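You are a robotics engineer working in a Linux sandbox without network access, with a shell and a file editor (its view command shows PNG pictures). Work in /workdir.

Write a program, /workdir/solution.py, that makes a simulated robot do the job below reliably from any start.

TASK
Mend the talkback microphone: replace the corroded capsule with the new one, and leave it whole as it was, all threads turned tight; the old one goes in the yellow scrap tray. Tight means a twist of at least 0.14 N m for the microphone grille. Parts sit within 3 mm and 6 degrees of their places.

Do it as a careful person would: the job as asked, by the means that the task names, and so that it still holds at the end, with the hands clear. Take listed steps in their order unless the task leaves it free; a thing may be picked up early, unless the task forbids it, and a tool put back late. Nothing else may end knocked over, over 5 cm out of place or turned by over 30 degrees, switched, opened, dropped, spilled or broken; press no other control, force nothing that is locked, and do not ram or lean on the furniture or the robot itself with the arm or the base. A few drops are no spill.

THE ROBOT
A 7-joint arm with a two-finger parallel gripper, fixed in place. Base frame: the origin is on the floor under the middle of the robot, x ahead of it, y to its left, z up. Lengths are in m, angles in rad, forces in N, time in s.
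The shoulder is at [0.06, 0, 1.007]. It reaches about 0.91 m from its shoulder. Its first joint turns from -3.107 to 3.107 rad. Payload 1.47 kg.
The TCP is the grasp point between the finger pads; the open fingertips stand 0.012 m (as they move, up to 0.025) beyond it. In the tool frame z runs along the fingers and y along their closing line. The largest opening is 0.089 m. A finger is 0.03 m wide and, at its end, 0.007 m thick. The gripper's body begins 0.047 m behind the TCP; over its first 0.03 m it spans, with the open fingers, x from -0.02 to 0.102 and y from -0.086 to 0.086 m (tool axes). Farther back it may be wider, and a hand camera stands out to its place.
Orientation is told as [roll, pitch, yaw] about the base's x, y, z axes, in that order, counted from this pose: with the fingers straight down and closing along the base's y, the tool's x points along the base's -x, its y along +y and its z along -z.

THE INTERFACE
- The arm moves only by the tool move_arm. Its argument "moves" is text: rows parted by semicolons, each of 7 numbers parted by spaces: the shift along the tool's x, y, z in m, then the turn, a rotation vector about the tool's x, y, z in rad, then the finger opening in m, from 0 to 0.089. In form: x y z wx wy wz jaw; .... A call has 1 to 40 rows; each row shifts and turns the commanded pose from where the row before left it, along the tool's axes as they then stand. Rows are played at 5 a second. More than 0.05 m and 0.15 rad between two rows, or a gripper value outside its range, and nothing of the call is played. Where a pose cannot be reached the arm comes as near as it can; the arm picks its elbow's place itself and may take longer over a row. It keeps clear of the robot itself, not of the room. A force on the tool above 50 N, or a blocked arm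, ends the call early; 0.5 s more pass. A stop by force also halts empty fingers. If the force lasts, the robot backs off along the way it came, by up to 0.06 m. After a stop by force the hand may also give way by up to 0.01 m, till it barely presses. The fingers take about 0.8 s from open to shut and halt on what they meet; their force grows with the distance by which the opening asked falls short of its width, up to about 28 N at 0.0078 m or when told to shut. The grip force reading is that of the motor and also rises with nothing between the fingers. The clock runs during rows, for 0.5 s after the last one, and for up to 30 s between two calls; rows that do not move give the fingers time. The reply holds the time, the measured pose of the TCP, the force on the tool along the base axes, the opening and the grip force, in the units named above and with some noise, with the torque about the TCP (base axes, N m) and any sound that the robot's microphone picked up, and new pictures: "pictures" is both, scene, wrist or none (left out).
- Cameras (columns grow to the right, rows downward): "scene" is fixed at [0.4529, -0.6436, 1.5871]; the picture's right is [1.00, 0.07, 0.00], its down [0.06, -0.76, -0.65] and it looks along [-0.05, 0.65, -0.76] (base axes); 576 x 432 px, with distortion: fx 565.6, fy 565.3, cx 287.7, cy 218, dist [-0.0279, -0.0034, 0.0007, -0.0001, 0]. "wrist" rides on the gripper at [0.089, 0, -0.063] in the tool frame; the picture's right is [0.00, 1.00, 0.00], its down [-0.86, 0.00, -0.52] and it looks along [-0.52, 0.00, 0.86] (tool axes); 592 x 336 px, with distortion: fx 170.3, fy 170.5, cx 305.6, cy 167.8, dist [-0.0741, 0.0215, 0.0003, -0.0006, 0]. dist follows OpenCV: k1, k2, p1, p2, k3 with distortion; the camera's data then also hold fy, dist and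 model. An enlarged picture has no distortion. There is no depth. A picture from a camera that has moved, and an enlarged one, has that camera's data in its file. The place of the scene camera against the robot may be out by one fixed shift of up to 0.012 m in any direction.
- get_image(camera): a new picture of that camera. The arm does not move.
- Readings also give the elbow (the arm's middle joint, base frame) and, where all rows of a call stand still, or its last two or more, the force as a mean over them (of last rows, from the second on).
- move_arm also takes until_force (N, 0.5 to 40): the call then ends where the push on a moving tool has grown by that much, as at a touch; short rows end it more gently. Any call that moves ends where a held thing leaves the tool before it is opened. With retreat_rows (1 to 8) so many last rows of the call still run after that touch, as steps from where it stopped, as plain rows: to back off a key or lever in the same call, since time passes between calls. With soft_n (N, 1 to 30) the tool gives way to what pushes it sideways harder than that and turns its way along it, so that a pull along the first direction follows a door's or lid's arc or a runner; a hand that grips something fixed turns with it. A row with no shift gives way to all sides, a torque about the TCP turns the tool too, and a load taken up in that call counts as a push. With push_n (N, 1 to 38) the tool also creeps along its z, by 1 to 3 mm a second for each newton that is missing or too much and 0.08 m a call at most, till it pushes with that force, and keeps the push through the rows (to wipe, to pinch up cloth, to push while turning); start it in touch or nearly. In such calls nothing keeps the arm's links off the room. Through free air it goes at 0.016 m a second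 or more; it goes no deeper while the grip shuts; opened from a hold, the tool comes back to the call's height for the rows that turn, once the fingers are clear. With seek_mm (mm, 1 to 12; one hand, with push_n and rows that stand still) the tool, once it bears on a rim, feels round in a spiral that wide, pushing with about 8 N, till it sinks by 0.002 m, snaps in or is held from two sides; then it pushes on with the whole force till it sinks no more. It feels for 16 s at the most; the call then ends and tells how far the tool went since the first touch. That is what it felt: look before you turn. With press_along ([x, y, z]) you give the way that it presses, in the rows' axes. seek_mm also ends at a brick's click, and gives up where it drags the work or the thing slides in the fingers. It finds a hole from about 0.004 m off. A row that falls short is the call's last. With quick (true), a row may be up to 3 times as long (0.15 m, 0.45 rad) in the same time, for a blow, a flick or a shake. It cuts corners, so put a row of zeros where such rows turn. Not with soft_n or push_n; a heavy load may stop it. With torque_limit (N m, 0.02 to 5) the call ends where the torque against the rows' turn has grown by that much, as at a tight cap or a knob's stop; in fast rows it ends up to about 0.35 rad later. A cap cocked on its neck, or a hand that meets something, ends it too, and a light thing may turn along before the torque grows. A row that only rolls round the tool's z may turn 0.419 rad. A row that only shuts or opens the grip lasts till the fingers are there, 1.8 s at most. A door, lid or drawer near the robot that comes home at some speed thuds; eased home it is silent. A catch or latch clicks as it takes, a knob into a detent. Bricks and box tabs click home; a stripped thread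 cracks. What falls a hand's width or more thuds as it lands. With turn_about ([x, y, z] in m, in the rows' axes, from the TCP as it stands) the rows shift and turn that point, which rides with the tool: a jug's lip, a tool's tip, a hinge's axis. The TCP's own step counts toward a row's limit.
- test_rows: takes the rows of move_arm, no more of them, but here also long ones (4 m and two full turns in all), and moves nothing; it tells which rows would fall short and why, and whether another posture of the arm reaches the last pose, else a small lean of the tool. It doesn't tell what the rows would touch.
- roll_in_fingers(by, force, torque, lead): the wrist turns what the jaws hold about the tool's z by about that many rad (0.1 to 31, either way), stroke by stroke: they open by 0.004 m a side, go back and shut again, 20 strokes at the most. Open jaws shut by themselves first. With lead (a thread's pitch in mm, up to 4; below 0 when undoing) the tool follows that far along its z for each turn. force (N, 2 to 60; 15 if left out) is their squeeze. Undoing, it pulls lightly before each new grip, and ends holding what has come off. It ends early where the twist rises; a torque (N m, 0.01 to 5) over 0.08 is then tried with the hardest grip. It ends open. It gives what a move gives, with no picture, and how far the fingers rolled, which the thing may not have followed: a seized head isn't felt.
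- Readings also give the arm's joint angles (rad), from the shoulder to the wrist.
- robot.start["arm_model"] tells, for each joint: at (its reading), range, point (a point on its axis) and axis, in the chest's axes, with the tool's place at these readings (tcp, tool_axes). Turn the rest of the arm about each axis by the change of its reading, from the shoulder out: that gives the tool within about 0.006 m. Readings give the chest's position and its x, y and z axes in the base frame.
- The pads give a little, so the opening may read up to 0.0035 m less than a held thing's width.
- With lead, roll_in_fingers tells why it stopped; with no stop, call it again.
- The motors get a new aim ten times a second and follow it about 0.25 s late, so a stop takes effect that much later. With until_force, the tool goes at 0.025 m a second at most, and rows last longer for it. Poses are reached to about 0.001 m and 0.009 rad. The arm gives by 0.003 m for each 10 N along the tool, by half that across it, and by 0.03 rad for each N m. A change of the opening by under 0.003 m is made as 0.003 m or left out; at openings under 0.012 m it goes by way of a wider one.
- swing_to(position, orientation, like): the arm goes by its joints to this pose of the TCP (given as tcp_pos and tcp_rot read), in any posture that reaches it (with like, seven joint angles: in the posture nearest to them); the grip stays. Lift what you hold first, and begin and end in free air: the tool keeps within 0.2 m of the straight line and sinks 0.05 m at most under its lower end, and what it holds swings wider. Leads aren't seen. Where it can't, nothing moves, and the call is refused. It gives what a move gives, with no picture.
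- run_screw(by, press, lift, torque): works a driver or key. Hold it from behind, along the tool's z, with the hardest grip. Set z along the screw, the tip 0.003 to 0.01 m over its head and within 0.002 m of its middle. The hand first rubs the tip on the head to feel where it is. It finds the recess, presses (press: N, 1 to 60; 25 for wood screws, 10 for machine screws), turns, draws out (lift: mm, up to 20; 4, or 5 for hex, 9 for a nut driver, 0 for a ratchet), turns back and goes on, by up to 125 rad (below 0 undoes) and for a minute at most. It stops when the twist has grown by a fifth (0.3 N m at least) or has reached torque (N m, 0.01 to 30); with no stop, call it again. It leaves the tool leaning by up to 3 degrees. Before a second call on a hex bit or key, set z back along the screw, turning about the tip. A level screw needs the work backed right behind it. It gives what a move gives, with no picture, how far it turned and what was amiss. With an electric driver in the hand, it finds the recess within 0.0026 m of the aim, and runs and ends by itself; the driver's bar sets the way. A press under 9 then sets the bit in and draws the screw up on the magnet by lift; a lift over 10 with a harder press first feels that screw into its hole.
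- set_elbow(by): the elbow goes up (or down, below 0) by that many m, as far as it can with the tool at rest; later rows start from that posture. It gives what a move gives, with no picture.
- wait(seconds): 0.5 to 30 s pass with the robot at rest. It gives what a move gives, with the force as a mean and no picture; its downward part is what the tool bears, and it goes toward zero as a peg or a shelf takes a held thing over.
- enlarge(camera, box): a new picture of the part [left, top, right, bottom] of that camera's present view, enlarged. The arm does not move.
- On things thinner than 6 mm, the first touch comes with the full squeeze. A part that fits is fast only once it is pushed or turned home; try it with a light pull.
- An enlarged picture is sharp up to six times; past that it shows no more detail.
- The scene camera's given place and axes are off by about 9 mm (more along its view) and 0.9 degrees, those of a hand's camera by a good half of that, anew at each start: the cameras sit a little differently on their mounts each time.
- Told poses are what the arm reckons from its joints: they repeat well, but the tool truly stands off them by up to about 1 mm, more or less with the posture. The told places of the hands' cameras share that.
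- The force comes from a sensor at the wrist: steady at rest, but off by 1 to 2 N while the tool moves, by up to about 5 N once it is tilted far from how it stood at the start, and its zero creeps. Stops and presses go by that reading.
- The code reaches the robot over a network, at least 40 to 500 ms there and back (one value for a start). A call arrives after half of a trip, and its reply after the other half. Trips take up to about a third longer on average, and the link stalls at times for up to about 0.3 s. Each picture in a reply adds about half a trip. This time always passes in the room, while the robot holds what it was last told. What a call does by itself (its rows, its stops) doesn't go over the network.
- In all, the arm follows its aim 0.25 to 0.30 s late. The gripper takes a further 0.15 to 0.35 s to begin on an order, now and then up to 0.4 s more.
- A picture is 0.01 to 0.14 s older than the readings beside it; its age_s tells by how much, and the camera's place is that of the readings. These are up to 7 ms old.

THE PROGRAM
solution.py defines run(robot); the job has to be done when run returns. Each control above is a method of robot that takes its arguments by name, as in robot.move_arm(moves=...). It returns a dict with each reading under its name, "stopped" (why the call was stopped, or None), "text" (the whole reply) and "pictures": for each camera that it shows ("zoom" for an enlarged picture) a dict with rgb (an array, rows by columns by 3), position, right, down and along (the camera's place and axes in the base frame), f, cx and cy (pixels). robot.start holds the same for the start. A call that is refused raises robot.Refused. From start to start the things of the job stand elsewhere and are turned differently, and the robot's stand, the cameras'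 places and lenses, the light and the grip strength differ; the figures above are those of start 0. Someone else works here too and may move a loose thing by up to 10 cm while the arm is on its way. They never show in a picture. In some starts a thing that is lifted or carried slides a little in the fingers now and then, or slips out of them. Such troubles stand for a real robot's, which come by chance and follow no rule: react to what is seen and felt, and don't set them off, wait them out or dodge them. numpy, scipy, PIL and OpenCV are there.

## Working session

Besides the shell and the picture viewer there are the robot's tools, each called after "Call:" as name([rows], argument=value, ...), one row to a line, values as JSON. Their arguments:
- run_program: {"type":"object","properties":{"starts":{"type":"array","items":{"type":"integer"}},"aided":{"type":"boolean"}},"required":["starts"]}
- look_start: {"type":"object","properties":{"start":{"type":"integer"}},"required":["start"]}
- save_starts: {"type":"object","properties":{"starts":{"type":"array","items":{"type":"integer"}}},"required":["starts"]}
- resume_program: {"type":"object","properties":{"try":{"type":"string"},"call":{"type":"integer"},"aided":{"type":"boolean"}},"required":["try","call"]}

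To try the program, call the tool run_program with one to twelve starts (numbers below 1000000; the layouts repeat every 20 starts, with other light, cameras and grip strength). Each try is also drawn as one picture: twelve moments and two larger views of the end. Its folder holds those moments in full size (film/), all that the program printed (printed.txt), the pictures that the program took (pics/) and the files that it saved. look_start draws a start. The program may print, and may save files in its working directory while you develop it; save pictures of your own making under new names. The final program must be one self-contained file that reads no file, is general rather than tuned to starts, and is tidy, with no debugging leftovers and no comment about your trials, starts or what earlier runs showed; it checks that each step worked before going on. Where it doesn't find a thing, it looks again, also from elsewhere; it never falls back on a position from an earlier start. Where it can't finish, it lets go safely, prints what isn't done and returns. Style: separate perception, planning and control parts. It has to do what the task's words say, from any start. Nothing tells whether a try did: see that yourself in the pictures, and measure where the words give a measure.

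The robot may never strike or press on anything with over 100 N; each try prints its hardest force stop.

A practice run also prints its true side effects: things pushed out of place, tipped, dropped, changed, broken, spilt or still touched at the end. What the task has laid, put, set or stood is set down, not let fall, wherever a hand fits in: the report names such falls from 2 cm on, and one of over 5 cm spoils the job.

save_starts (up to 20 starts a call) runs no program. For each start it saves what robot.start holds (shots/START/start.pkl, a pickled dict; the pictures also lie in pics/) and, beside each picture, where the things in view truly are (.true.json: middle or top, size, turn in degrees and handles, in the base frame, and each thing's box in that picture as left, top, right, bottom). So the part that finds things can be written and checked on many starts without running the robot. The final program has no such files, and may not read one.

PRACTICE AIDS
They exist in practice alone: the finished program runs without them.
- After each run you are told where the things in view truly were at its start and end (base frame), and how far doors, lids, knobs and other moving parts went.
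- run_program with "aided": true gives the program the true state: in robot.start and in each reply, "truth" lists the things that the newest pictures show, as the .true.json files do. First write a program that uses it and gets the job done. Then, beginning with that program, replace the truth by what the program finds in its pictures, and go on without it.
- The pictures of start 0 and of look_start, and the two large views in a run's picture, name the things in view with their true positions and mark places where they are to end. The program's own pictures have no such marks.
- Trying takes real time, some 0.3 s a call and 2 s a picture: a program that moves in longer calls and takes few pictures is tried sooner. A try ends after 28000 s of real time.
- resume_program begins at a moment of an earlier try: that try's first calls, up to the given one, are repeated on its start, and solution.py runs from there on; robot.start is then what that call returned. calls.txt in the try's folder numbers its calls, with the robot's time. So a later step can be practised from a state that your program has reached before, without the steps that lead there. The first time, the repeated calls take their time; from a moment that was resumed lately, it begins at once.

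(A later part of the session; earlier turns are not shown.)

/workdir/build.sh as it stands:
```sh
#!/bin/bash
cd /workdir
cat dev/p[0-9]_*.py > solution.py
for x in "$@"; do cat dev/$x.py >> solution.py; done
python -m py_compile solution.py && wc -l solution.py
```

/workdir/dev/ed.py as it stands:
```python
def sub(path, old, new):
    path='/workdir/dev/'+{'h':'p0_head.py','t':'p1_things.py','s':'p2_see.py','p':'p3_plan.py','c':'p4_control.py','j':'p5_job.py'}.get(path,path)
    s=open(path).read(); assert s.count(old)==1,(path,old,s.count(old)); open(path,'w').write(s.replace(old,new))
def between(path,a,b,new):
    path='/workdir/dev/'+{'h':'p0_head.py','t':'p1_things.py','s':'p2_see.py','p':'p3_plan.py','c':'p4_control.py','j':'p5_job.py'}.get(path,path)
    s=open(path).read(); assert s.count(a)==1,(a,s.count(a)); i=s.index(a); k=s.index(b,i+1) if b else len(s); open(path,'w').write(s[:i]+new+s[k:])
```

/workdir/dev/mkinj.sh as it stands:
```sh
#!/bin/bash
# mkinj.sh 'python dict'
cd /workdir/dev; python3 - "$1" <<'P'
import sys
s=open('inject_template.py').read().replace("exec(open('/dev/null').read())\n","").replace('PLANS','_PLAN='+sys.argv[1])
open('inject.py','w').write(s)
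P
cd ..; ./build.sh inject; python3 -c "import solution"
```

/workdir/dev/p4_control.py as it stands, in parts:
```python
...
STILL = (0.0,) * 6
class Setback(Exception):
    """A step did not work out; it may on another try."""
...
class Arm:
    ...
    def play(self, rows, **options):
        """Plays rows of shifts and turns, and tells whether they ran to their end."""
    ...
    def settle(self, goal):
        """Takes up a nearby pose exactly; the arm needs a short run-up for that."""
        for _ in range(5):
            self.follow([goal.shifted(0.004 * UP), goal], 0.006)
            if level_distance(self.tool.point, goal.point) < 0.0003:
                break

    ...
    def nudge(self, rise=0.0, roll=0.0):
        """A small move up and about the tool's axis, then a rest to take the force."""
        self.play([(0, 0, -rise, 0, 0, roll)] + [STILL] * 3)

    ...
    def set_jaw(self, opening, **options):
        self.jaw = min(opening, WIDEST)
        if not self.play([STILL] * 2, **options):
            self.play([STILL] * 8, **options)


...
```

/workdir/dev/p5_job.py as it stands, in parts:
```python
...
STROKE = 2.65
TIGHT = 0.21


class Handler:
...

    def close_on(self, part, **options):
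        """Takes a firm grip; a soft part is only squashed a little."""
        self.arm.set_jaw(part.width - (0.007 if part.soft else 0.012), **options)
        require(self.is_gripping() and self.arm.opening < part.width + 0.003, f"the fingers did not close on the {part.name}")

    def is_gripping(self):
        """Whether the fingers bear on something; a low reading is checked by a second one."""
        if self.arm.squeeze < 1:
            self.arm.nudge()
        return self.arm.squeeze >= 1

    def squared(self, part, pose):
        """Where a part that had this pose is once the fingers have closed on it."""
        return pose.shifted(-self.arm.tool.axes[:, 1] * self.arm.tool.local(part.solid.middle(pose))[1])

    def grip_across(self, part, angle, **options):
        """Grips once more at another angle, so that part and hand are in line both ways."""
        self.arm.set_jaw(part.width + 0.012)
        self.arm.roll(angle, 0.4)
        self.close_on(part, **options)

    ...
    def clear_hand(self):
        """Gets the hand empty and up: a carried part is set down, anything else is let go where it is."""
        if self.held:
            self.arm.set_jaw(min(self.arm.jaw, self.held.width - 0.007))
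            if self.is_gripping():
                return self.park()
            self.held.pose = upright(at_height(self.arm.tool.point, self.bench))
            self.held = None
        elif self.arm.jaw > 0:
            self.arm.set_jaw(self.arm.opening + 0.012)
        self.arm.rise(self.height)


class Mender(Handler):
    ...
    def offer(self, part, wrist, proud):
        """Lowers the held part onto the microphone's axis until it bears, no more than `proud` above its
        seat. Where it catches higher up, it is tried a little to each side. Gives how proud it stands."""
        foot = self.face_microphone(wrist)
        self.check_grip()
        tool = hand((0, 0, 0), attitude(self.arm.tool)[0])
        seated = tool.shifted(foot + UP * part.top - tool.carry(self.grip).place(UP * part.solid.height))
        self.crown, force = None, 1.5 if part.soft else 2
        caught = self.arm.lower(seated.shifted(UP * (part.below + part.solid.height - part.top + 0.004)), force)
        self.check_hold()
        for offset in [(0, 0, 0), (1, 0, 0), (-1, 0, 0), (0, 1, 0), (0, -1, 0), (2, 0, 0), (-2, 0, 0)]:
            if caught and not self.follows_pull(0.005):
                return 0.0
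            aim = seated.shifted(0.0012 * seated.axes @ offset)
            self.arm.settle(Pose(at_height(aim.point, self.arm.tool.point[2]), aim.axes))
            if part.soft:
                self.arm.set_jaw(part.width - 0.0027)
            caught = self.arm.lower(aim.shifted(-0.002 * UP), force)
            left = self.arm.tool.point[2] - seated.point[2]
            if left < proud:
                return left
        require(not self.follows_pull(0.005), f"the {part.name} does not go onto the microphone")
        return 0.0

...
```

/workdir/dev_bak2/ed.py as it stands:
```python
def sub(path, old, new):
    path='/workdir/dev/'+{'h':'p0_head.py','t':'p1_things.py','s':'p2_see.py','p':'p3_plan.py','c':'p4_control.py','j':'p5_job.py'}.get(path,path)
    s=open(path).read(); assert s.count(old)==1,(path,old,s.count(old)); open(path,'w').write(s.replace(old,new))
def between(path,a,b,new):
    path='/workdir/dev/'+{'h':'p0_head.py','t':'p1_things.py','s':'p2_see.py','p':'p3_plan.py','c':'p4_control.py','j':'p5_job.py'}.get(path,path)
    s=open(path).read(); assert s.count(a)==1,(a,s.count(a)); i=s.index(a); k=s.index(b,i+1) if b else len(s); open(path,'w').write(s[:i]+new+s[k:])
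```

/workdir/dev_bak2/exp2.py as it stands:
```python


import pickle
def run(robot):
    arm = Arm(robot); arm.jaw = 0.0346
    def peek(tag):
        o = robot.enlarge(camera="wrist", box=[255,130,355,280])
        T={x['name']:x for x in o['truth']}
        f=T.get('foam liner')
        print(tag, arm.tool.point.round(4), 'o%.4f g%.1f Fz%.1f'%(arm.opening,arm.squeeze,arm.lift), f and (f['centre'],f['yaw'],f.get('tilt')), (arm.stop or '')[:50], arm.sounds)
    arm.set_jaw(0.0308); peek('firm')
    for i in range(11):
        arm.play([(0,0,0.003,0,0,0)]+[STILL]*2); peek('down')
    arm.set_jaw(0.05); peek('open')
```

```bash
cd /workdir; ls runs | tail -30; cat dev/exp2.py; for d in runs/030_*; do echo $d; cat $d/printed.txt | head -60; done
```

```text
020_start233
021_start226
021_start233
021_start234
021_start235
021_start237
021_start238
021_start239
021_start241
022_start302
022_start303
023_start304
023_start305
023_start306
023_start307
023_start308
023_start309
023_start310
023_start311
023_start312
023_start313
023_start314
023_start315
024_start313
025_start304
026_start304
027_start304
028_start313
029_start313
030_start304


def run(robot):
    arm = Arm(robot); arm.jaw = 0.0346
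    def peek(tag):
        o = robot.enlarge(camera="wrist", box=[255,130,355,280])
        T={x['name']:x for x in o['truth']}
        f=T.get('foam liner')
        print(tag, arm.tool.point.round(4), 'o%.4f g%.1f Fz%.1f'%(arm.opening,arm.squeeze,arm.lift), f and (f['centre'],f['yaw'],f.get('tilt')), (arm.stop or '')[:50], arm.sounds)
    for i in range(4):
        arm.nudge(); print('o%.4f g%.1f'%(arm.opening,arm.squeeze),end='; ')
    peek('settled')
    arm.rise(1.07); peek('up')
    for i in range(8):
        arm.nudge(); print('o%.4f g%.1f'%(arm.opening,arm.squeeze),end='; ')
    peek('later')
runs/030_start304
o0.0352 g1.5; o0.0352 g1.5; o0.0352 g1.8; o0.0352 g1.2; settled [ 0.4109 -0.2656  0.8798] o0.0352 g1.2 Fz0.1 ([0.404, -0.259, 0.868], -137.0, 90)  
up [ 0.4101 -0.2654  1.0693] o0.0352 g1.6 Fz0.0 ([0.404, -0.259, 1.057], -137.0, 90)  
o0.0352 g1.7; o0.0352 g1.8; o0.0352 g1.5; o0.0352 g1.8; o0.0352 g1.7; o0.0352 g1.8; o0.0352 g0.7; o0.0352 g1.4; later [ 0.4102 -0.2654  1.0695] o0.0352 g1.4 Fz-0.1 ([0.404, -0.259, 1.057], -137.0, 90)  
```

```bash
cd /workdir; for r in runs/023_*; do echo $r; grep -E "close_on.set_jaw|hold.rise|check_hold" $r/log.txt | grep -E " o0\.03[3-9]| o0\.04" | sed -e 's/ p\[.*\] Tz[^ ]*//' | cut -c1-110; done | head -120
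```

```text
runs/023_start304
#73 t161 take_off.seize.close_on.set_jaw o0.0355 g4.0 j0.02  
#74 t162 take_off.hold.rise.follow o0.0355 g3.7 j0.02  
#288 t534 fetch.pick.close_on.set_jaw o0.0348 g0.9 j0.27  
#291 t540 pick.grip_across.close_on.set_jaw o0.0413 g1.4 j-1.29 ['stopped in row 2: the held thing left the to
#292 t542 pick.hold.rise.follow o0.0380 g0.8 j-1.26 ['stopped in row 6: the held thing left the tool; the comm
#310 t574 fetch.pick.close_on.set_jaw o0.0355 g0.9 j0.07  
#311 t576 pick.hold.rise.follow o0.0345 g0.0 j0.10 ['heard: thud'] 
runs/023_start305
#73 t165 take_off.seize.close_on.set_jaw o0.0370 g6.4 j-0.11  
#74 t166 take_off.hold.rise.follow o0.0370 g6.4 j-0.10  
#192 t376 fetch.pick.close_on.set_jaw o0.0343 g0.0 j0.27 ['stopped in row 2: the held thing left the tool; the
#193 t377 fetch.pick.close_on.set_jaw o0.0422 g0.0 j0.27  
#194 t379 fetch.pick.close_on.set_jaw o0.0343 g2.7 j0.27  
#197 t383 pick.grip_across.close_on.set_jaw o0.0347 g1.3 j-1.25  
#198 t386 pick.hold.rise.follow o0.0353 g1.5 j-1.26  
runs/023_start306
#73 t184 take_off.seize.close_on.set_jaw o0.0367 g4.1 j-0.00  
#74 t185 take_off.hold.rise.follow o0.0367 g4.0 j0.00  
#208 t484 fetch.pick.close_on.set_jaw o0.0348 g0.6 j0.08  
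#211 t489 pick.grip_across.close_on.set_jaw o0.0336 g0.0 j1.61 ['stopped in row 2: the held thing left the too
#212 t491 pick.grip_across.close_on.set_jaw o0.0428 g0.1 j1.61  
#213 t493 pick.grip_across.close_on.set_jaw o0.0343 g1.3 j1.61  
#214 t496 pick.hold.rise.follow o0.0343 g1.4 j1.62  
runs/023_start307
#73 t186 take_off.seize.close_on.set_jaw o0.0363 g4.7 j-0.04  
#74 t188 take_off.hold.rise.follow o0.0363 g4.6 j-0.04  
#210 t478 fetch.pick.close_on.set_jaw o0.0348 g1.3 j1.43  
#211 t481 pick.hold.rise.follow o0.0348 g1.9 j1.48  
runs/023_start308
#81 t164 take_off.seize.close_on.set_jaw o0.0370 g8.2 j0.43  
#82 t166 take_off.hold.rise.follow o0.0370 g7.7 j0.38  
#250 t461 fetch.pick.close_on.set_jaw o0.0347 g0.7 j2.43  
#253 t465 pick.grip_across.close_on.set_jaw o0.0353 g1.6 j1.06  
#254 t467 pick.hold.rise.follow o0.0353 g1.2 j0.91  
runs/023_start309
#73 t164 take_off.seize.close_on.set_jaw o0.0370 g6.3 j-0.04  
#74 t165 take_off.hold.rise.follow o0.0370 g6.6 j-0.04  
#183 t363 fetch.pick.close_on.set_jaw o0.0343 g0.1 j0.90 ['stopped in row 2: the held thing left the tool; the
#184 t364 fetch.pick.close_on.set_jaw o0.0429 g0.0 j0.90  
#185 t366 fetch.pick.close_on.set_jaw o0.0343 g1.4 j0.90  
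#188 t370 pick.grip_across.close_on.set_jaw o0.0353 g0.7 j2.47  
#189 t373 pick.hold.rise.follow o0.0353 g2.2 j2.48  
runs/023_start310
#73 t162 take_off.seize.close_on.set_jaw o0.0367 g6.8 j0.00  
#74 t164 take_off.hold.rise.follow o0.0367 g6.4 j0.00  
#193 t372 fetch.pick.close_on.set_jaw o0.0349 g0.0 j-1.22 ['stopped in row 2: the held thing left the tool; th
#194 t373 fetch.pick.close_on.set_jaw o0.0425 g0.1 j-1.22  
#195 t375 fetch.pick.close_on.set_jaw o0.0349 g1.3 j-1.22  
#196 t377 pick.hold.rise.follow o0.0349 g1.4 j-1.19  
runs/023_start311
#73 t154 take_off.seize.close_on.set_jaw o0.0368 g5.2 j0.04  
#74 t156 take_off.hold.rise.follow o0.0368 g5.4 j0.08  
#196 t372 fetch.pick.close_on.set_jaw o0.0352 g1.6 j-0.17  
#199 t376 pick.grip_across.close_on.set_jaw o0.0339 g1.0 j1.33  
#200 t379 pick.hold.rise.follow o0.0339 g1.1 j1.48  
runs/023_start312
#73 t152 take_off.seize.close_on.set_jaw o0.0360 g3.0 j0.02  
#74 t153 take_off.hold.rise.follow o0.0360 g3.7 j0.03  
#204 t378 fetch.pick.close_on.set_jaw o0.0347 g0.8 j-0.74  
#207 t383 pick.grip_across.close_on.set_jaw o0.0347 g0.1 j-2.16 ['stopped in row 2: the held thing left the to
#208 t384 pick.grip_across.close_on.set_jaw o0.0428 g0.1 j-2.16  
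#209 t386 pick.grip_across.close_on.set_jaw o0.0347 g1.9 j-2.16  
#210 t388 pick.hold.rise.follow o0.0344 g1.0 j-2.15  
runs/023_start313
#73 t169 take_off.seize.close_on.set_jaw o0.0364 g3.8 j-0.03  
#74 t171 take_off.hold.rise.follow o0.0364 g4.3 j-0.03  
#186 t389 fetch.pick.close_on.set_jaw o0.0348 g1.3 j-0.67  
#189 t394 pick.grip_across.close_on.set_jaw o0.0340 g0.7 j0.88  
#190 t397 pick.hold.rise.follow o0.0340 g1.1 j0.97  
#223 t461 fetch.pick.close_on.set_jaw o0.0343 g0.4 j-0.66  
#224 t463 fetch.pick.close_on.set_jaw o0.0423 g0.1 j-0.66  
#225 t465 fetch.pick.close_on.set_jaw o0.0337 g1.4 j-0.66  
#228 t470 pick.grip_across.close_on.set_jaw o0.0352 g0.5 j0.87 ['stopped in row 2: the held thing left the too
#229 t472 pick.grip_across.close_on.set_jaw o0.0432 g0.1 j0.87  
#230 t474 pick.grip_across.close_on.set_jaw o0.0343 g0.7 j0.87  
#231 t476 pick.hold.rise.follow o0.0343 g0.9 j0.97  
runs/023_start314
#73 t170 take_off.seize.close_on.set_jaw o0.0364 g5.1 j-0.06  
#74 t172 take_off.hold.rise.follow o0.0364 g5.0 j-0.05  
#188 t395 fetch.pick.close_on.set_jaw o0.0349 g1.3 j1.79  
#191 t400 pick.grip_across.close_on.set_jaw o0.0349 g0.1 j0.22 ['stopped in row 2: the held thing left the too
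#192 t402 pick.grip_across.close_on.set_jaw o0.0428 g0.0 j0.22  
#193 t403 pick.grip_across.close_on.set_jaw o0.0349 g2.4 j0.22  
#194 t406 pick.hold.rise.follow o0.0349 g2.2 j0.23  
#224 t469 fetch.pick.close_on.set_jaw o0.0344 g0.7 j1.50  
#227 t474 pick.grip_across.close_on.set_jaw o0.0332 g1.4 j-0.06  
#228 t477 pick.hold.rise.follow o0.0332 g1.2 j-0.07  
runs/023_start315
#73 t163 take_off.seize.close_on.set_jaw o0.0368 g6.6 j0.04  
#74 t165 take_off.hold.rise.follow o0.0368 g7.1 j0.03  
#204 t420 fetch.pick.close_on.set_jaw o0.0349 g1.1 j-0.01  
#207 t426 pick.grip_across.close_on.set_jaw o0.0355 g1.5 j1.56 ['stopped in row 2: the held thing left the too
#208 t429 pick.hold.rise.follow o0.0352 g0.3 j1.54  
```

```bash
cd /workdir/dev; cat > /tmp/e.py <<'EOF'
from ed import *
between('j','    def close_on(self, part, **options):','    def squared(self','''    def close_on(self, part, **options):
        """Takes a firm grip on a hard part. On a soft one it takes the lightest that bears, and lets that settle."""
        for squash in (0.0022, 0.0027, 0.0033) if part.soft else (0.012,):
            if self.arm.jaw < part.width:
                self.arm.set_jaw(part.width + 0.006)
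            self.arm.set_jaw(part.width - squash, **options)
            if part.soft:
                self.arm.play([STILL] * 8)
            if self.is_gripping() and self.arm.opening < part.width + 0.003:
                return
        raise Setback(f"the fingers did not close on the {part.name}")

    def is_gripping(self):
        """Whether the fingers bear on something; a low reading is checked by further ones."""
        for _ in range(3):
            if self.arm.squeeze < BEARING:
                self.arm.nudge()
        return self.arm.squeeze >= BEARING

''')
sub('j','TIGHT = 0.21\n','TIGHT = 0.21\nBEARING = 0.6\n')
sub('j','''            if part.soft:
                self.arm.set_jaw(part.width - 0.0027)
''','')
sub('j','''            self.arm.set_jaw(min(self.arm.jaw, self.held.width - 0.007))
''','')
EOF
PYTHONPATH=. python3 /tmp/e.py; cd ..; grep -h -oE " o0\.0[0-9]+ g[0-9.]+" runs/023_*/log.txt | awk '{o=substr($1,2)+0; g=substr($2,2)+0; if (o>0.075 || (o>0.041 && o<0.047)) print g}' | sort -n | uniq -c; ./build.sh debug_tail; python3 -c "import solution"
```

```text
    129 0
    149 0.1
     18 0.2
      1 1.4
1641 solution.py
```

```bash
cd /workdir; dev/mkinj.sh "{260:[('old','discard travel',0.6)],261:[('new','offer face_microphone',0.3)],262:[('liner','park travel',0.9)],263:[('grille','park travel',0.9)],264:[('grille','offer face_microphone',0.3)],265:[('old','discard travel',1.0)],266:[('liner','offer face_microphone',0.3)]}"; tail -22 solution.py | head -8
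```

```text
1664 solution.py

import os as _os
_PLAN={}
_PLAN={260:[('old','discard travel',0.6)],261:[('new','offer face_microphone',0.3)],262:[('liner','park travel',0.9)],263:[('grille','park travel',0.9)],264:[('grille','offer face_microphone',0.3)],265:[('old','discard travel',1.0)],266:[('liner','offer face_microphone',0.3)]}
_START=int(_os.getcwd().split('start')[-1]) if 'start' in _os.getcwd() else -1
_TODO=list(_PLAN.get(_START,[]))
def _inject(spy,name,kw):
    """practice only: lets a part go in mid-carry, without the program's knowing"""
```

Call:
run_program(starts=[304,308,310,313,315,260,261,262,263,264,265,266], aided=true)

```text
start 304: the program ran to its end; ended at 555 s after 268 calls; force stops 0; side effects: none; picture: runs/031_start304/film.png
truly, at the start (base frame, m): talkback microphone middle [0.555, -0.341, 0.916], turned -139.0 degrees; new capsule middle [0.383, -0.482, 0.865], turned 45.0 degrees; microphone grille middle [0.555, -0.341, 0.996], turned -139.0 degrees; yellow scrap tray top [0.615, -0.205, 0.854], turned -135.0 degrees
truly, at the end (base frame, m): talkback microphone middle [0.555, -0.341, 0.916], turned -138.0 degrees; microphone grille middle [0.555, -0.341, 0.996], turned -124.0 degrees; corroded capsule middle [0.617, -0.204, 0.869], turned 12.0 degrees; yellow scrap tray top [0.616, -0.205, 0.854], turned -135.0 degrees; vacuum tube middle [0.694, -0.381, 0.884], turned -135.0 degrees; vacuum tube middle [0.726, -0.348, 0.884], turned -135.0 degrees; yellow scrap tray middle [0.616, -0.205, 0.862], turned -135.0 degrees; pickup bobbin middle [0.587, -0.488, 0.858], turned 35.0 degrees; tube tester test button middle [0.764, -0.473, 0.934], slid to -0.0 (shut 0.0, open 0.003); vacuum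 tube middle [0.759, -0.316, 0.884], turned -135.0 degrees; pickup winder reset button middle [0.66, -0.568, 0.924], slid to -0.0 (shut 0.0, open 0.003); tube holder block middle [0.743, -0.332, 0.86], turned -45.0 degrees; pickup winder start button middle [0.632, -0.596, 0.924], slid to -0.0 (shut 0.0, open 0.003); vacuum tube middle [0.791, -0.283, 0.884], turned -135.0 degrees; pickup bobbin middle [0.516, -0.558, 0.858], turned 49.0 degrees; tube tester heater knob middle [0.849, -0.396, 0.939], turned to 0.0 degrees (shut 0.0, open 270.0)
truly, parts that move: tube tester test button slides from 0 (shut) to 3 (open) mm: -0 at the start, -0 to -0 on the way, -0 at the end; pickup winder reset button slides from 0 (shut) to 3 (open) mm: -0 at the start, -0 to -0 on the way, -0 at the end; pickup winder start button slides from 0 (shut) to 3 (open) mm: -0 at the start, -0 to -0 on the way, -0 at the end; tube tester heater knob turns from 0 (shut) to 270 (open) degrees: 0 at the start, 0 to 0 on the way, 0 at the end; pickup winder turns knob turns from 0 (shut) to 270 (open) degrees: 0 at the start, 0 to 0 on the way, 0 at the end; pickup winder speed knob turns from 0 (shut) to 270 (open) degrees: 0 at the start, 0 to 0 on the way, 0 at the end; soldering station heat knob turns from 0 (shut) to 270 (open) degrees: 0 at the start, 0 to 0 on the way, 0 at the end; pickup winder power switch turns from 0 (shut) to 50 (open) degrees: -0 at the start, -0 to -0 on the way, -0 at the end
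The grille is tight at 0.22 N m.
The microphone is mended.
 calls 268 pics 44 t 554.9 cpu 17

start 308: the program ran to its end; ended at 524 s after 275 calls; force stops 0; side effects: none; picture: runs/031_start308/film.png
truly, at the start (base frame, m): talkback microphone middle [0.56, -0.326, 0.916], turned -179.0 degrees; new capsule middle [0.445, -0.4, 0.865], turned 142.0 degrees; microphone grille middle [0.56, -0.326, 0.996], turned -179.0 degrees; yellow scrap tray top [0.686, -0.205, 0.854], turned -135.0 degrees
truly, at the end (base frame, m): talkback microphone middle [0.56, -0.326, 0.916], turned -179.0 degrees; microphone grille middle [0.56, -0.326, 0.996], turned -169.0 degrees; corroded capsule middle [0.695, -0.21, 0.869], turned -174.0 degrees; yellow scrap tray top [0.686, -0.205, 0.854], turned -135.0 degrees; vacuum tube middle [0.764, -0.381, 0.884], turned -135.0 degrees; yellow scrap tray middle [0.686, -0.205, 0.862], turned -135.0 degrees; pickup bobbin middle [0.658, -0.488, 0.858], turned 35.0 degrees; vacuum tube middle [0.797, -0.349, 0.884], turned -135.0 degrees; pickup bobbin middle [0.587, -0.559, 0.858], turned 49.0 degrees; pickup winder reset button middle [0.73, -0.568, 0.924], slid to -0.0 (shut 0.0, open 0.003); vacuum tube middle [0.829, -0.316, 0.884], turned -135.0 degrees; tube tester test button middle [0.834, -0.474, 0.934], slid to -0.0 (shut 0.0, open 0.003); pickup winder start button middle [0.702, -0.596, 0.924], slid to -0.0 (shut 0.0, open 0.003); tube holder block middle [0.813, -0.332, 0.86], turned -45.0 degrees; vacuum tube middle [0.862, -0.284, 0.884], turned -135.0 degrees; pickup winder turns knob middle [0.675, -0.647, 0.929], turned to 0.0 degrees (shut 0.0, open 270.0)
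truly, parts that move: pickup winder reset button slides from 0 (shut) to 3 (open) mm: -0 at the start, -0 to -0 on the way, -0 at the end; tube tester test button slides from 0 (shut) to 3 (open) mm: -0 at the start, -0 to -0 on the way, -0 at the end; pickup winder start button slides from 0 (shut) to 3 (open) mm: -0 at the start, -0 to -0 on the way, -0 at the end; pickup winder turns knob turns from 0 (shut) to 270 (open) degrees: 0 at the start, 0 to 0 on the way, 0 at the end; pickup winder speed knob turns from 0 (shut) to 270 (open) degrees: 0 at the start, 0 to 0 on the way, 0 at the end; soldering station heat knob turns from 0 (shut) to 270 (open) degrees: 0 at the start, 0 to 0 on the way, 0 at the end; tube tester heater knob turns from 0 (shut) to 270 (open) degrees: 0 at the start, 0 to 0 on the way, 0 at the end; tube tester power switch turns from 0 (shut) to 50 (open) degrees: -0 at the start, -0 to -0 on the way, -0 at the end
The grille is tight at 0.22 N m.
The microphone is mended.
 calls 275 pics 44 t 524.2 cpu 16

start 310: the program ran to its end; ended at 559 s after 285 calls; force stops 0; side effects: none; picture: runs/031_start310/film.png
truly, at the start (base frame, m): talkback microphone middle [0.532, -0.352, 0.916], turned -124.0 degrees; new capsule middle [0.496, -0.179, 0.865], turned 16.0 degrees; microphone grille middle [0.532, -0.352, 0.996], turned -124.0 degrees; yellow scrap tray top [0.651, -0.17, 0.854], turned -135.0 degrees
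truly, at the end (base frame, m): talkback microphone middle [0.532, -0.352, 0.916], turned -124.0 degrees; microphone grille middle [0.532, -0.352, 0.996], turned -25.0 degrees; corroded capsule middle [0.64, -0.162, 0.869], turned -129.0 degrees; yellow scrap tray top [0.651, -0.17, 0.854], turned -135.0 degrees; pickup bobbin middle [0.622, -0.453, 0.858], turned 35.0 degrees; vacuum tube middle [0.729, -0.346, 0.884], turned -135.0 degrees; pickup winder reset button middle [0.695, -0.532, 0.924], slid to -0.0 (shut 0.0, open 0.003); pickup bobbin middle [0.552, -0.523, 0.858], turned 49.0 degrees; pickup winder start button middle [0.667, -0.561, 0.924], slid to -0.0 (shut 0.0, open 0.003); vacuum tube middle [0.762, -0.313, 0.884], turned -135.0 degrees; tube tester test button middle [0.799, -0.438, 0.934], slid to -0.0 (shut 0.0, open 0.003); pickup winder turns knob middle [0.64, -0.612, 0.929], turned to 0.0 degrees (shut 0.0, open 270.0); yellow scrap tray middle [0.651, -0.17, 0.862], turned -135.0 degrees; copper wire spool middle [0.477, -0.598, 0.87], turned -45.0 degrees; vacuum tube middle [0.794, -0.281, 0.884], turned -135.0 degrees; tube holder block middle [0.778, -0.297, 0.86], turned -45.0 degrees
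truly, parts that move: pickup winder reset button slides from 0 (shut) to 3 (open) mm: -0 at the start, -0 to -0 on the way, -0 at the end; pickup winder start button slides from 0 (shut) to 3 (open) mm: -0 at the start, -0 to -0 on the way, -0 at the end; tube tester test button slides from 0 (shut) to 3 (open) mm: -0 at the start, -0 to -0 on the way, -0 at the end; pickup winder turns knob turns from 0 (shut) to 270 (open) degrees: 0 at the start, 0 to 0 on the way, 0 at the end; pickup winder speed knob turns from 0 (shut) to 270 (open) degrees: 0 at the start, 0 to 0 on the way, 0 at the end; pickup winder power switch turns from 0 (shut) to 50 (open) degrees: -0 at the start, -0 to -0 on the way, -0 at the end
The grille is tight at 0.21 N m.
The microphone is mended.
 calls 285 pics 46 t 559.4 cpu 17

start 313: the program ran to its end; ended at 578 s after 266 calls; force stops 0; side effects: none; picture: runs/031_start313/film.png
truly, at the start (base frame, m): talkback microphone middle [0.485, -0.333, 0.916], turned 153.0 degrees; new capsule middle [0.417, -0.538, 0.865], turned 78.0 degrees; microphone grille middle [0.485, -0.333, 0.996], turned 153.0 degrees; yellow scrap tray top [0.615, -0.205, 0.854], turned -135.0 degrees; copper wire spool middle [0.442, -0.633, 0.87], turned -45.0 degrees; pickup bobbin middle [0.516, -0.559, 0.858], turned 49.0 degrees; pickup bobbin middle [0.587, -0.488, 0.858], turned 35.0 degrees; cross screwdriver middle [0.375, -0.728, 0.865], turned -35.0 degrees
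truly, at the end (base frame, m): talkback microphone middle [0.485, -0.333, 0.916], turned 153.0 degrees; microphone grille middle [0.485, -0.333, 0.996], turned -175.0 degrees; corroded capsule middle [0.626, -0.21, 0.869], turned 167.0 degrees; yellow scrap tray top [0.616, -0.205, 0.854], turned -135.0 degrees; vacuum tube middle [0.694, -0.381, 0.884], turned -135.0 degrees; yellow scrap tray middle [0.616, -0.205, 0.862], turned -135.0 degrees; pickup bobbin middle [0.587, -0.488, 0.858], turned 35.0 degrees; vacuum tube middle [0.726, -0.349, 0.884], turned -135.0 degrees; pickup bobbin middle [0.516, -0.559, 0.858], turned 49.0 degrees; pickup winder reset button middle [0.66, -0.568, 0.924], slid to -0.0 (shut 0.0, open 0.003); pickup winder start button middle [0.631, -0.596, 0.924], slid to -0.0 (shut 0.0, open 0.003); vacuum tube middle [0.759, -0.316, 0.884], turned -135.0 degrees; tube tester test button middle [0.764, -0.474, 0.934], slid to -0.0 (shut 0.0, open 0.003); tube holder block middle [0.742, -0.332, 0.86], turned -45.0 degrees; pickup winder turns knob middle [0.605, -0.647, 0.929], turned to 0.0 degrees (shut 0.0, open 270.0); vacuum tube middle [0.791, -0.284, 0.884], turned -135.0 degrees
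truly, parts that move: pickup winder reset button slides from 0 (shut) to 3 (open) mm: -0 at the start, -0 to -0 on the way, -0 at the end; pickup winder start button slides from 0 (shut) to 3 (open) mm: -0 at the start, -0 to -0 on the way, -0 at the end; tube tester test button slides from 0 (shut) to 3 (open) mm: -0 at the start, -0 to -0 on the way, -0 at the end; pickup winder turns knob turns from 0 (shut) to 270 (open) degrees: 0 at the start, 0 to 0 on the way, 0 at the end; pickup winder speed knob turns from 0 (shut) to 270 (open) degrees: 0 at the start, 0 to 0 on the way, 0 at the end; pickup winder power switch turns from 0 (shut) to 50 (open) degrees: -0 at the start, -0 to -0 on the way, -0 at the end; tube tester heater knob turns from 0 (shut) to 270 (open) degrees: 0 at the start, 0 to 0 on the way, 0 at the end; tube tester power switch turns from 0 (shut) to 50 (open) degrees: -0 at the start, -0 to -0 on the way, -0 at the end
The grille is tight at 0.22 N m.
The microphone is mended.
 calls 266 pics 44 t 578.2 cpu 17

start 315: the program ran to its end; ended at 597 s after 290 calls; force stops 0; side effects: none; picture: runs/031_start315/film.png
truly, at the start (base frame, m): talkback microphone middle [0.523, -0.26, 0.916], turned -150.0 degrees; new capsule middle [0.387, -0.223, 0.865], turned 176.0 degrees; microphone grille middle [0.523, -0.26, 0.996], turned -150.0 degrees; yellow scrap tray top [0.615, -0.134, 0.854], turned -135.0 degrees
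truly, at the end (base frame, m): talkback microphone middle [0.523, -0.26, 0.916], turned -150.0 degrees; microphone grille middle [0.523, -0.26, 0.996], turned -169.0 degrees; corroded capsule middle [0.617, -0.134, 0.869], turned -167.0 degrees; yellow scrap tray top [0.616, -0.134, 0.854], turned -135.0 degrees; vacuum tube middle [0.694, -0.31, 0.884], turned -135.0 degrees; yellow scrap tray middle [0.616, -0.134, 0.862], turned -135.0 degrees; vacuum tube middle [0.726, -0.278, 0.884], turned -135.0 degrees; pickup bobbin middle [0.587, -0.417, 0.858], turned 35.0 degrees; vacuum tube middle [0.759, -0.245, 0.884], turned -135.0 degrees; tube tester test button middle [0.764, -0.403, 0.934], slid to -0.0 (shut 0.0, open 0.003); pickup winder reset button middle [0.66, -0.497, 0.924], slid to -0.0 (shut 0.0, open 0.003); tube holder block middle [0.743, -0.261, 0.86], turned -45.0 degrees; pickup winder start button middle [0.632, -0.525, 0.924], slid to -0.0 (shut 0.0, open 0.003); pickup bobbin middle [0.516, -0.488, 0.858], turned 49.0 degrees; vacuum tube middle [0.791, -0.213, 0.884], turned -135.0 degrees; pickup winder turns knob middle [0.605, -0.576, 0.929], turned to 0.0 degrees (shut 0.0, open 270.0)
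truly, parts that move: pickup winder reset button slides from 0 (shut) to 3 (open) mm: -0 at the start, -0 to -0 on the way, -0 at the end; tube tester test button slides from 0 (shut) to 3 (open) mm: -0 at the start, -0 to -0 on the way, -0 at the end; pickup winder start button slides from 0 (shut) to 3 (open) mm: -0 at the start, -0 to -0 on the way, -0 at the end; pickup winder turns knob turns from 0 (shut) to 270 (open) degrees: 0 at the start, 0 to 0 on the way, 0 at the end; pickup winder speed knob turns from 0 (shut) to 270 (open) degrees: 0 at the start, 0 to 0 on the way, 0 at the end; pickup winder power switch turns from 0 (shut) to 50 (open) degrees: -0 at the start, -0 to -0 on the way, -0 at the end; tube tester heater knob turns from 0 (shut) to 270 (open) degrees: 0 at the start, 0 to 0 on the way, 0 at the end
Setback: the new capsule is not where it was.
The grille is tight at 0.22 N m.
The microphone is mended.
 calls 290 pics 51 t 597.1 cpu 23

start 260: the program ran to its end; ended at 702 s after 333 calls; force stops 0; side effects: mic worn was dropped, not set down; picture: runs/031_start260/film.png
truly, at the start (base frame, m): talkback microphone middle [0.45, -0.223, 0.916], turned -105.0 degrees; new capsule middle [0.552, -0.311, 0.865], turned -19.0 degrees; microphone grille middle [0.45, -0.223, 0.996], turned -105.0 degrees; yellow scrap tray top [0.615, -0.134, 0.854], turned -135.0 degrees; yellow scrap tray middle [0.615, -0.134, 0.862], turned -135.0 degrees
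truly, at the end (base frame, m): talkback microphone middle [0.45, -0.223, 0.916], turned -105.0 degrees; microphone grille middle [0.45, -0.223, 0.996], turned 104.0 degrees; corroded capsule middle [0.612, -0.123, 0.866], turned -155.0 degrees; yellow scrap tray top [0.614, -0.12, 0.854], turned -148.0 degrees; yellow scrap tray middle [0.614, -0.12, 0.862], turned -148.0 degrees; vacuum tube middle [0.694, -0.31, 0.884], turned -135.0 degrees; pickup bobbin middle [0.587, -0.417, 0.858], turned 35.0 degrees; vacuum tube middle [0.726, -0.278, 0.884], turned -135.0 degrees; pickup bobbin middle [0.516, -0.488, 0.858], turned 49.0 degrees; vacuum tube middle [0.759, -0.245, 0.884], turned -135.0 degrees; tube holder block middle [0.743, -0.261, 0.86], turned -45.0 degrees; pickup winder reset button middle [0.66, -0.497, 0.924], slid to -0.0 (shut 0.0, open 0.003); pickup winder start button middle [0.632, -0.525, 0.924], slid to -0.0 (shut 0.0, open 0.003); vacuum tube middle [0.791, -0.213, 0.884], turned -135.0 degrees; copper wire spool middle [0.442, -0.562, 0.87], turned -45.0 degrees; pickup winder turns knob middle [0.605, -0.576, 0.929], turned to 0.0 degrees (shut 0.0, open 270.0)
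truly, parts that move: pickup winder reset button slides from 0 (shut) to 3 (open) mm: -0 at the start, -0 to -0 on the way, -0 at the end; tube tester test button slides from 0 (shut) to 3 (open) mm: -0 at the start, -0 to -0 on the way, -0 at the end; pickup winder start button slides from 0 (shut) to 3 (open) mm: -0 at the start, -0 to -0 on the way, -0 at the end; tube tester heater knob turns from 0 (shut) to 270 (open) degrees: 0 at the start, 0 to 0 on the way, 0 at the end; pickup winder turns knob turns from 0 (shut) to 270 (open) degrees: 0 at the start, 0 to 0 on the way, 0 at the end; pickup winder speed knob turns from 0 (shut) to 270 (open) degrees: 0 at the start, 0 to 0 on the way, 0 at the end; tube tester power switch turns from 0 (shut) to 50 (open) degrees: -0 at the start, -0 to -0 on the way, -0 at the end; pickup winder power switch turns from 0 (shut) to 50 (open) degrees: -0 at the start, -0 to -0 on the way, -0 at the end
Setback: the corroded capsule is no longer in the fingers.
The grille is tight at 0.21 N m.
The microphone is mended.
 calls 333 pics 68 t 702.0 cpu 45

start 261: the program ran to its end; ended at 762 s after 373 calls; force stops 0; side effects: none; picture: runs/031_start261/film.png
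truly, at the start (base frame, m): talkback microphone middle [0.562, -0.339, 0.916], turned -168.0 degrees; new capsule middle [0.461, -0.407, 0.865], turned -58.0 degrees; microphone grille middle [0.562, -0.339, 0.996], turned -168.0 degrees; yellow scrap tray top [0.686, -0.205, 0.854], turned -135.0 degrees
truly, at the end (base frame, m): talkback microphone middle [0.561, -0.339, 0.916], turned -168.0 degrees; microphone grille middle [0.561, -0.339, 0.996], turned -156.0 degrees; corroded capsule middle [0.686, -0.204, 0.869], turned 173.0 degrees; yellow scrap tray top [0.686, -0.205, 0.854], turned -135.0 degrees; vacuum tube middle [0.765, -0.381, 0.884], turned -135.0 degrees; pickup bobbin middle [0.658, -0.488, 0.858], turned 35.0 degrees; yellow scrap tray middle [0.686, -0.205, 0.862], turned -135.0 degrees; vacuum tube middle [0.797, -0.348, 0.884], turned -135.0 degrees; pickup bobbin middle [0.587, -0.558, 0.858], turned 49.0 degrees; pickup winder reset button middle [0.731, -0.568, 0.924], slid to -0.0 (shut 0.0, open 0.003); pickup winder start button middle [0.702, -0.596, 0.924], slid to -0.0 (shut 0.0, open 0.003); tube tester test button middle [0.835, -0.473, 0.934], slid to -0.0 (shut 0.0, open 0.003); vacuum tube middle [0.83, -0.316, 0.884], turned -135.0 degrees; tube holder block middle [0.813, -0.332, 0.86], turned -45.0 degrees; pickup winder turns knob middle [0.676, -0.647, 0.929], turned to 0.0 degrees (shut 0.0, open 270.0); vacuum tube middle [0.862, -0.283, 0.884], turned -135.0 degrees
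truly, parts that move: pickup winder reset button slides from 0 (shut) to 3 (open) mm: -0 at the start, -0 to -0 on the way, -0 at the end; tube tester test button slides from 0 (shut) to 3 (open) mm: -0 at the start, -0 to -0 on the way, -0 at the end; pickup winder turns knob turns from 0 (shut) to 270 (open) degrees: 0 at the start, 0 to 0 on the way, 0 at the end; pickup winder start button slides from 0 (shut) to 3 (open) mm: -0 at the start, -0 to -0 on the way, -0 at the end; tube tester heater knob turns from 0 (shut) to 270 (open) degrees: 0 at the start, 0 to 0 on the way, 0 at the end; pickup winder speed knob turns from 0 (shut) to 270 (open) degrees: 0 at the start, 0 to 0 on the way, 0 at the end; tube tester power switch turns from 0 (shut) to 50 (open) degrees: -0 at the start, -0 to -0 on the way, -0 at the end; soldering station heat knob turns from 0 (shut) to 270 (open) degrees: 0 at the start, 0 to 0 on the way, 0 at the end
Setback: the new capsule is no longer in the fingers.
The grille is tight at 0.21 N m.
The microphone is mended.
 calls 373 pics 79 t 761.7 cpu 80

start 262: the program ran to its end; ended at 852 s after 480 calls; force stops 0; side effects: none; picture: runs/031_start262/film.png
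truly, at the start (base frame, m): talkback microphone middle [0.508, -0.321, 0.916], turned -139.0 degrees; new capsule middle [0.453, -0.406, 0.865], turned -48.0 degrees; microphone grille middle [0.508, -0.321, 0.996], turned -139.0 degrees; yellow scrap tray top [0.651, -0.169, 0.854], turned -135.0 degrees
truly, at the end (base frame, m): talkback microphone middle [0.508, -0.321, 0.916], turned -140.0 degrees; foam liner middle [0.464, -0.451, 0.869], turned 27.0 degrees; new capsule middle [0.508, -0.321, 0.99], turned 31.0 degrees; microphone grille middle [0.374, -0.351, 0.878], turned 141.0 degrees; corroded capsule middle [0.654, -0.169, 0.869], turned -155.0 degrees; yellow scrap tray top [0.651, -0.17, 0.854], turned -135.0 degrees; pickup bobbin middle [0.552, -0.523, 0.858], turned 49.0 degrees; copper wire spool middle [0.478, -0.597, 0.87], turned -45.0 degrees; pickup bobbin middle [0.622, -0.452, 0.858], turned 35.0 degrees; cross screwdriver middle [0.41, -0.693, 0.865], turned -35.0 degrees; vacuum tube middle [0.729, -0.345, 0.884], turned -135.0 degrees; tube tester test button middle [0.799, -0.438, 0.934], slid to -0.0 (shut 0.0, open 0.003); vacuum tube middle [0.762, -0.313, 0.884], turned -135.0 degrees; pliers middle [0.353, -0.752, 0.858], turned -41.0 degrees; yellow scrap tray middle [0.651, -0.17, 0.862], turned -135.0 degrees; tube holder block middle [0.778, -0.297, 0.86], turned -45.0 degrees
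truly, parts that move: pickup winder reset button slides from 0 (shut) to 3 (open) mm: -0 at the start, -0 to -0 on the way, -0 at the end; pickup winder start button slides from 0 (shut) to 3 (open) mm: -0 at the start, -0 to -0 on the way, -0 at the end; tube tester test button slides from 0 (shut) to 3 (open) mm: -0 at the start, -0 to -0 on the way, -0 at the end; pickup winder turns knob turns from 0 (shut) to 270 (open) degrees: 0 at the start, 0 to 0 on the way, 0 at the end; pickup winder speed knob turns from 0 (shut) to 270 (open) degrees: 0 at the start, 0 to 0 on the way, 0 at the end; pickup winder power switch turns from 0 (shut) to 50 (open) degrees: -0 at the start, -0 to -0 on the way, -0 at the end; tube tester heater knob turns from 0 (shut) to 270 (open) degrees: 0 at the start, 0 to 0 on the way, 0 at the end; pickup winder faceplate turns from 0 (shut) to 360 (open) degrees: 0 at the start, 0 to 0 on the way, 0 at the end
Setback: the liner is no longer in the fingers.
Setback: the liner is not seated.
Setback: the liner is not seated.
Setback: the liner is not where it was.
Setback: the liner is not seated.
Setback: the liner is not seated.
Setback: the liner is no longer in the fingers.
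Not done: put the liner back; screw the grille on; turn the grille tight.
 calls 480 pics 79 t 851.9 cpu 34

start 263: the program ran to its end; ended at 1804 s after 651 calls; force stops 0; side effects: none; picture: runs/031_start263/film.png
truly, at the start (base frame, m): talkback microphone middle [0.644, -0.215, 0.916], turned -135.0 degrees; new capsule middle [0.529, -0.323, 0.865], turned -87.0 degrees; microphone grille middle [0.644, -0.215, 0.996], turned -135.0 degrees; yellow scrap tray top [0.721, -0.099, 0.854], turned -135.0 degrees; copper wire spool middle [0.548, -0.527, 0.87], turned -45.0 degrees
truly, at the end (base frame, m): talkback microphone middle [0.644, -0.215, 0.916], turned -135.0 degrees; foam liner middle [0.642, -0.214, 0.994], turned -43.0 degrees; microphone grille middle [0.113, -0.157, 0.072], turned -102.0 degrees; corroded capsule middle [0.722, -0.1, 0.869], turned -156.0 degrees; yellow scrap tray top [0.722, -0.099, 0.854], turned -135.0 degrees; yellow scrap tray middle [0.722, -0.099, 0.862], turned -135.0 degrees; vacuum tube middle [0.897, -0.177, 0.884], turned -135.0 degrees; vacuum tube middle [0.865, -0.21, 0.884], turned -135.0 degrees; vacuum tube middle [0.832, -0.242, 0.884], turned -135.0 degrees; vacuum tube middle [0.8, -0.275, 0.884], turned -135.0 degrees; tube holder block middle [0.849, -0.226, 0.86], turned -45.0 degrees
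truly, parts that move: tube tester test button slides from 0 (shut) to 3 (open) mm: -0 at the start, -0 to -0 on the way, -0 at the end; pickup winder reset button slides from 0 (shut) to 3 (open) mm: -0 at the start, -0 to -0 on the way, -0 at the end; pickup winder start button slides from 0 (shut) to 3 (open) mm: -0 at the start, -0 to -0 on the way, -0 at the end; tube tester heater knob turns from 0 (shut) to 270 (open) degrees: 0 at the start, 0 to 0 on the way, 0 at the end; pickup winder turns knob turns from 0 (shut) to 270 (open) degrees: 0 at the start, 0 to 0 on the way, 0 at the end; pickup winder speed knob turns from 0 (shut) to 270 (open) degrees: 0 at the start, 0 to 0 on the way, 0 at the end; pickup winder power switch turns from 0 (shut) to 50 (open) degrees: -0 at the start, -0 to -0 on the way, -0 at the end; tube tester power switch turns from 0 (shut) to 50 (open) degrees: -0 at the start, -0 to -0 on the way, -0 at the end
Setback: the grille is no longer in the fingers.
Setback: the grille is not to be found.
Setback: the grille is not to be found.
Setback: the grille is not where it was.
Setback: the grille is not to be found.
Setback: the grille is not to be found.
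Setback: the grille is not to be found.
Not done: screw the grille on; turn the grille tight.
 calls 651 pics 241 t 1803.5 cpu 330

start 264: the program ran to its end; ended at 734 s after 362 calls; force stops 0; side effects: none; picture: runs/031_start264/film.png
truly, at the start (base frame, m): talkback microphone middle [0.555, -0.341, 0.916], turned -139.0 degrees; new capsule middle [0.383, -0.482, 0.865], turned 45.0 degrees; microphone grille middle [0.555, -0.341, 0.996], turned -139.0 degrees; yellow scrap tray top [0.615, -0.205, 0.854], turned -135.0 degrees
truly, at the end (base frame, m): talkback microphone middle [0.554, -0.341, 0.916], turned -140.0 degrees; foam liner middle [0.553, -0.34, 0.994], turned -33.0 degrees; microphone grille middle [0.602, -0.407, 0.877], turned -16.0 degrees; corroded capsule middle [0.608, -0.195, 0.869], turned -166.0 degrees; yellow scrap tray top [0.616, -0.205, 0.854], turned -135.0 degrees; vacuum tube middle [0.694, -0.381, 0.884], turned -135.0 degrees; pickup bobbin middle [0.589, -0.493, 0.858], turned 28.0 degrees; vacuum tube middle [0.727, -0.348, 0.884], turned -135.0 degrees; pickup winder reset button middle [0.66, -0.568, 0.924], slid to -0.0 (shut 0.0, open 0.003); tube tester test button middle [0.764, -0.473, 0.934], slid to -0.0 (shut 0.0, open 0.003); yellow scrap tray middle [0.616, -0.205, 0.862], turned -135.0 degrees; pickup winder start button middle [0.632, -0.596, 0.924], slid to -0.0 (shut 0.0, open 0.003); vacuum tube middle [0.759, -0.316, 0.884], turned -135.0 degrees; pickup bobbin middle [0.516, -0.558, 0.858], turned 49.0 degrees; tube holder block middle [0.743, -0.332, 0.86], turned -45.0 degrees; pickup winder turns knob middle [0.605, -0.647, 0.929], turned to 0.0 degrees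 (shut 0.0, open 270.0)
truly, parts that move: tube tester test button slides from 0 (shut) to 3 (open) mm: -0 at the start, -0 to -0 on the way, -0 at the end; pickup winder reset button slides from 0 (shut) to 3 (open) mm: -0 at the start, -0 to -0 on the way, -0 at the end; pickup winder start button slides from 0 (shut) to 3 (open) mm: -0 at the start, -0 to -0 on the way, -0 at the end; tube tester heater knob turns from 0 (shut) to 270 (open) degrees: 0 at the start, 0 to 0 on the way, 0 at the end; pickup winder turns knob turns from 0 (shut) to 270 (open) degrees: 0 at the start, 0 to 0 on the way, 0 at the end; pickup winder speed knob turns from 0 (shut) to 270 (open) degrees: 0 at the start, 0 to 0 on the way, 0 at the end; pickup winder power switch turns from 0 (shut) to 50 (open) degrees: -0 at the start, -0 to -0 on the way, -0 at the end
Setback: the new capsule is not where it was.
Setback: the grille is no longer in the fingers.
Setback: the hand touched something near the grille.
Setback: the hand touched something near the grille.
Setback: the grille is not where it was.
Setback: the hand touched something near the grille.
Setback: the grille is not where it was.
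Not done: screw the grille on; turn the grille tight.
 calls 362 pics 73 t 733.9 cpu 39

start 265: the program ran to its end; ended at 638 s after 323 calls; force stops 0; side effects: mic worn was dropped, not set down; picture: runs/031_start265/film.png
truly, at the start (base frame, m): talkback microphone middle [0.631, -0.194, 0.916], turned 158.0 degrees; new capsule middle [0.434, -0.194, 0.865], turned -155.0 degrees; microphone grille middle [0.631, -0.194, 0.996], turned 158.0 degrees; yellow scrap tray top [0.721, -0.028, 0.854], turned -135.0 degrees; copper wire spool middle [0.548, -0.456, 0.87], turned -45.0 degrees
truly, at the end (base frame, m): talkback microphone middle [0.631, -0.194, 0.916], turned 158.0 degrees; microphone grille middle [0.631, -0.194, 0.996], turned -103.0 degrees; corroded capsule middle [0.729, -0.034, 0.867], turned -127.0 degrees; yellow scrap tray top [0.722, -0.028, 0.854], turned -135.0 degrees; vacuum tube middle [0.8, -0.204, 0.884], turned -135.0 degrees; pickup bobbin middle [0.693, -0.311, 0.858], turned 35.0 degrees; pickup winder reset button middle [0.766, -0.391, 0.924], slid to -0.0 (shut 0.0, open 0.003); vacuum tube middle [0.832, -0.171, 0.884], turned -135.0 degrees; pickup winder start button middle [0.738, -0.419, 0.924], slid to -0.0 (shut 0.0, open 0.003); tube tester test button middle [0.87, -0.297, 0.934], slid to -0.0 (shut 0.0, open 0.003); pickup bobbin middle [0.622, -0.382, 0.858], turned 49.0 degrees; yellow scrap tray middle [0.722, -0.028, 0.862], turned -135.0 degrees; vacuum tube middle [0.865, -0.139, 0.884], turned -135.0 degrees; tube holder block middle [0.849, -0.155, 0.86], turned -45.0 degrees; pickup winder turns knob middle [0.711, -0.47, 0.929], turned to 0.0 degrees (shut 0.0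, open 270.0); vacuum tube middle [0.897, -0.106, 0.884], turned -135.0 degrees
truly, parts that move: pickup winder reset button slides from 0 (shut) to 3 (open) mm: -0 at the start, -0 to -0 on the way, -0 at the end; pickup winder start button slides from 0 (shut) to 3 (open) mm: -0 at the start, -0 to -0 on the way, -0 at the end; tube tester test button slides from 0 (shut) to 3 (open) mm: -0 at the start, -0 to -0 on the way, -0 at the end; pickup winder turns knob turns from 0 (shut) to 270 (open) degrees: 0 at the start, 0 to 0 on the way, 0 at the end; pickup winder speed knob turns from 0 (shut) to 270 (open) degrees: 0 at the start, 0 to 0 on the way, 0 at the end; pickup winder power switch turns from 0 (shut) to 50 (open) degrees: -0 at the start, -0 to -0 on the way, -0 at the end; tube tester heater knob turns from 0 (shut) to 270 (open) degrees: 0 at the start, 0 to 0 on the way, 0 at the end; tube tester power switch turns from 0 (shut) to 50 (open) degrees: -0 at the start, -0 to -0 on the way, -0 at the end
Setback: the corroded capsule is no longer in the fingers.
Setback: the new capsule is not where it was.
The grille is tight at 0.21 N m.
The microphone is mended.
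 calls 323 pics 60 t 638.2 cpu 30

start 266: the program ran to its end; ended at 712 s after 358 calls; force stops 0; side effects: none; picture: runs/031_start266/film.png
truly, at the start (base frame, m): talkback microphone middle [0.452, -0.214, 0.916], turned -171.0 degrees; new capsule middle [0.314, -0.371, 0.865], turned -138.0 degrees; microphone grille middle [0.452, -0.214, 0.996], turned -171.0 degrees; yellow scrap tray top [0.58, -0.099, 0.854], turned -135.0 degrees
truly, at the end (base frame, m): talkback microphone middle [0.452, -0.214, 0.916], turned -171.0 degrees; microphone grille middle [0.452, -0.214, 0.996], turned -33.0 degrees; corroded capsule middle [0.575, -0.102, 0.869], turned 176.0 degrees; yellow scrap tray top [0.582, -0.099, 0.854], turned -135.0 degrees; yellow scrap tray middle [0.582, -0.099, 0.862], turned -135.0 degrees; vacuum tube middle [0.658, -0.275, 0.884], turned -135.0 degrees; pickup bobbin middle [0.552, -0.382, 0.858], turned 35.0 degrees; vacuum tube middle [0.691, -0.242, 0.884], turned -135.0 degrees; pickup bobbin middle [0.481, -0.452, 0.858], turned 49.0 degrees; pickup winder reset button middle [0.625, -0.461, 0.924], slid to -0.0 (shut 0.0, open 0.003); vacuum tube middle [0.723, -0.21, 0.884], turned -135.0 degrees; tube tester test button middle [0.728, -0.367, 0.934], slid to -0.0 (shut 0.0, open 0.003); tube holder block middle [0.707, -0.226, 0.86], turned -45.0 degrees; pickup winder start button middle [0.596, -0.49, 0.924], slid to -0.0 (shut 0.0, open 0.003); vacuum tube middle [0.756, -0.177, 0.884], turned -135.0 degrees; pickup winder turns knob middle [0.569, -0.541, 0.929], turned to 0.0 degrees (shut 0.0, open 270.0)
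truly, parts that move: tube tester test button slides from 0 (shut) to 3 (open) mm: -0 at the start, -0 to -0 on the way, -0 at the end; pickup winder turns knob turns from 0 (shut) to 270 (open) degrees: 0 at the start, 0 to 0 on the way, 0 at the end; tube tester heater knob turns from 0 (shut) to 270 (open) degrees: 0 at the start, 0 to 0 on the way, 0 at the end; pickup winder reset button slides from 0 (shut) to 3 (open) mm: -0 at the start, -0 to -0 on the way, -0 at the end; pickup winder start button slides from 0 (shut) to 3 (open) mm: -0 at the start, -0 to -0 on the way, -0 at the end; pickup winder speed knob turns from 0 (shut) to 270 (open) degrees: 0 at the start, 0 to 0 on the way, 0 at the end; soldering station heat knob turns from 0 (shut) to 270 (open) degrees: 0 at the start, 0 to 0 on the way, 0 at the end; pickup winder power switch turns from 0 (shut) to 50 (open) degrees: -0 at the start, -0 to -0 on the way, -0 at the end
Setback: the arm was stopped (stopped in row 7: the held thing left the tool; the commanded pose is now the measured one).
Setback: the liner is no longer in the fingers.
The grille is tight at 0.22 N m.
The microphone is mended.
 calls 358 pics 60 t 712.1 cpu 25
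```

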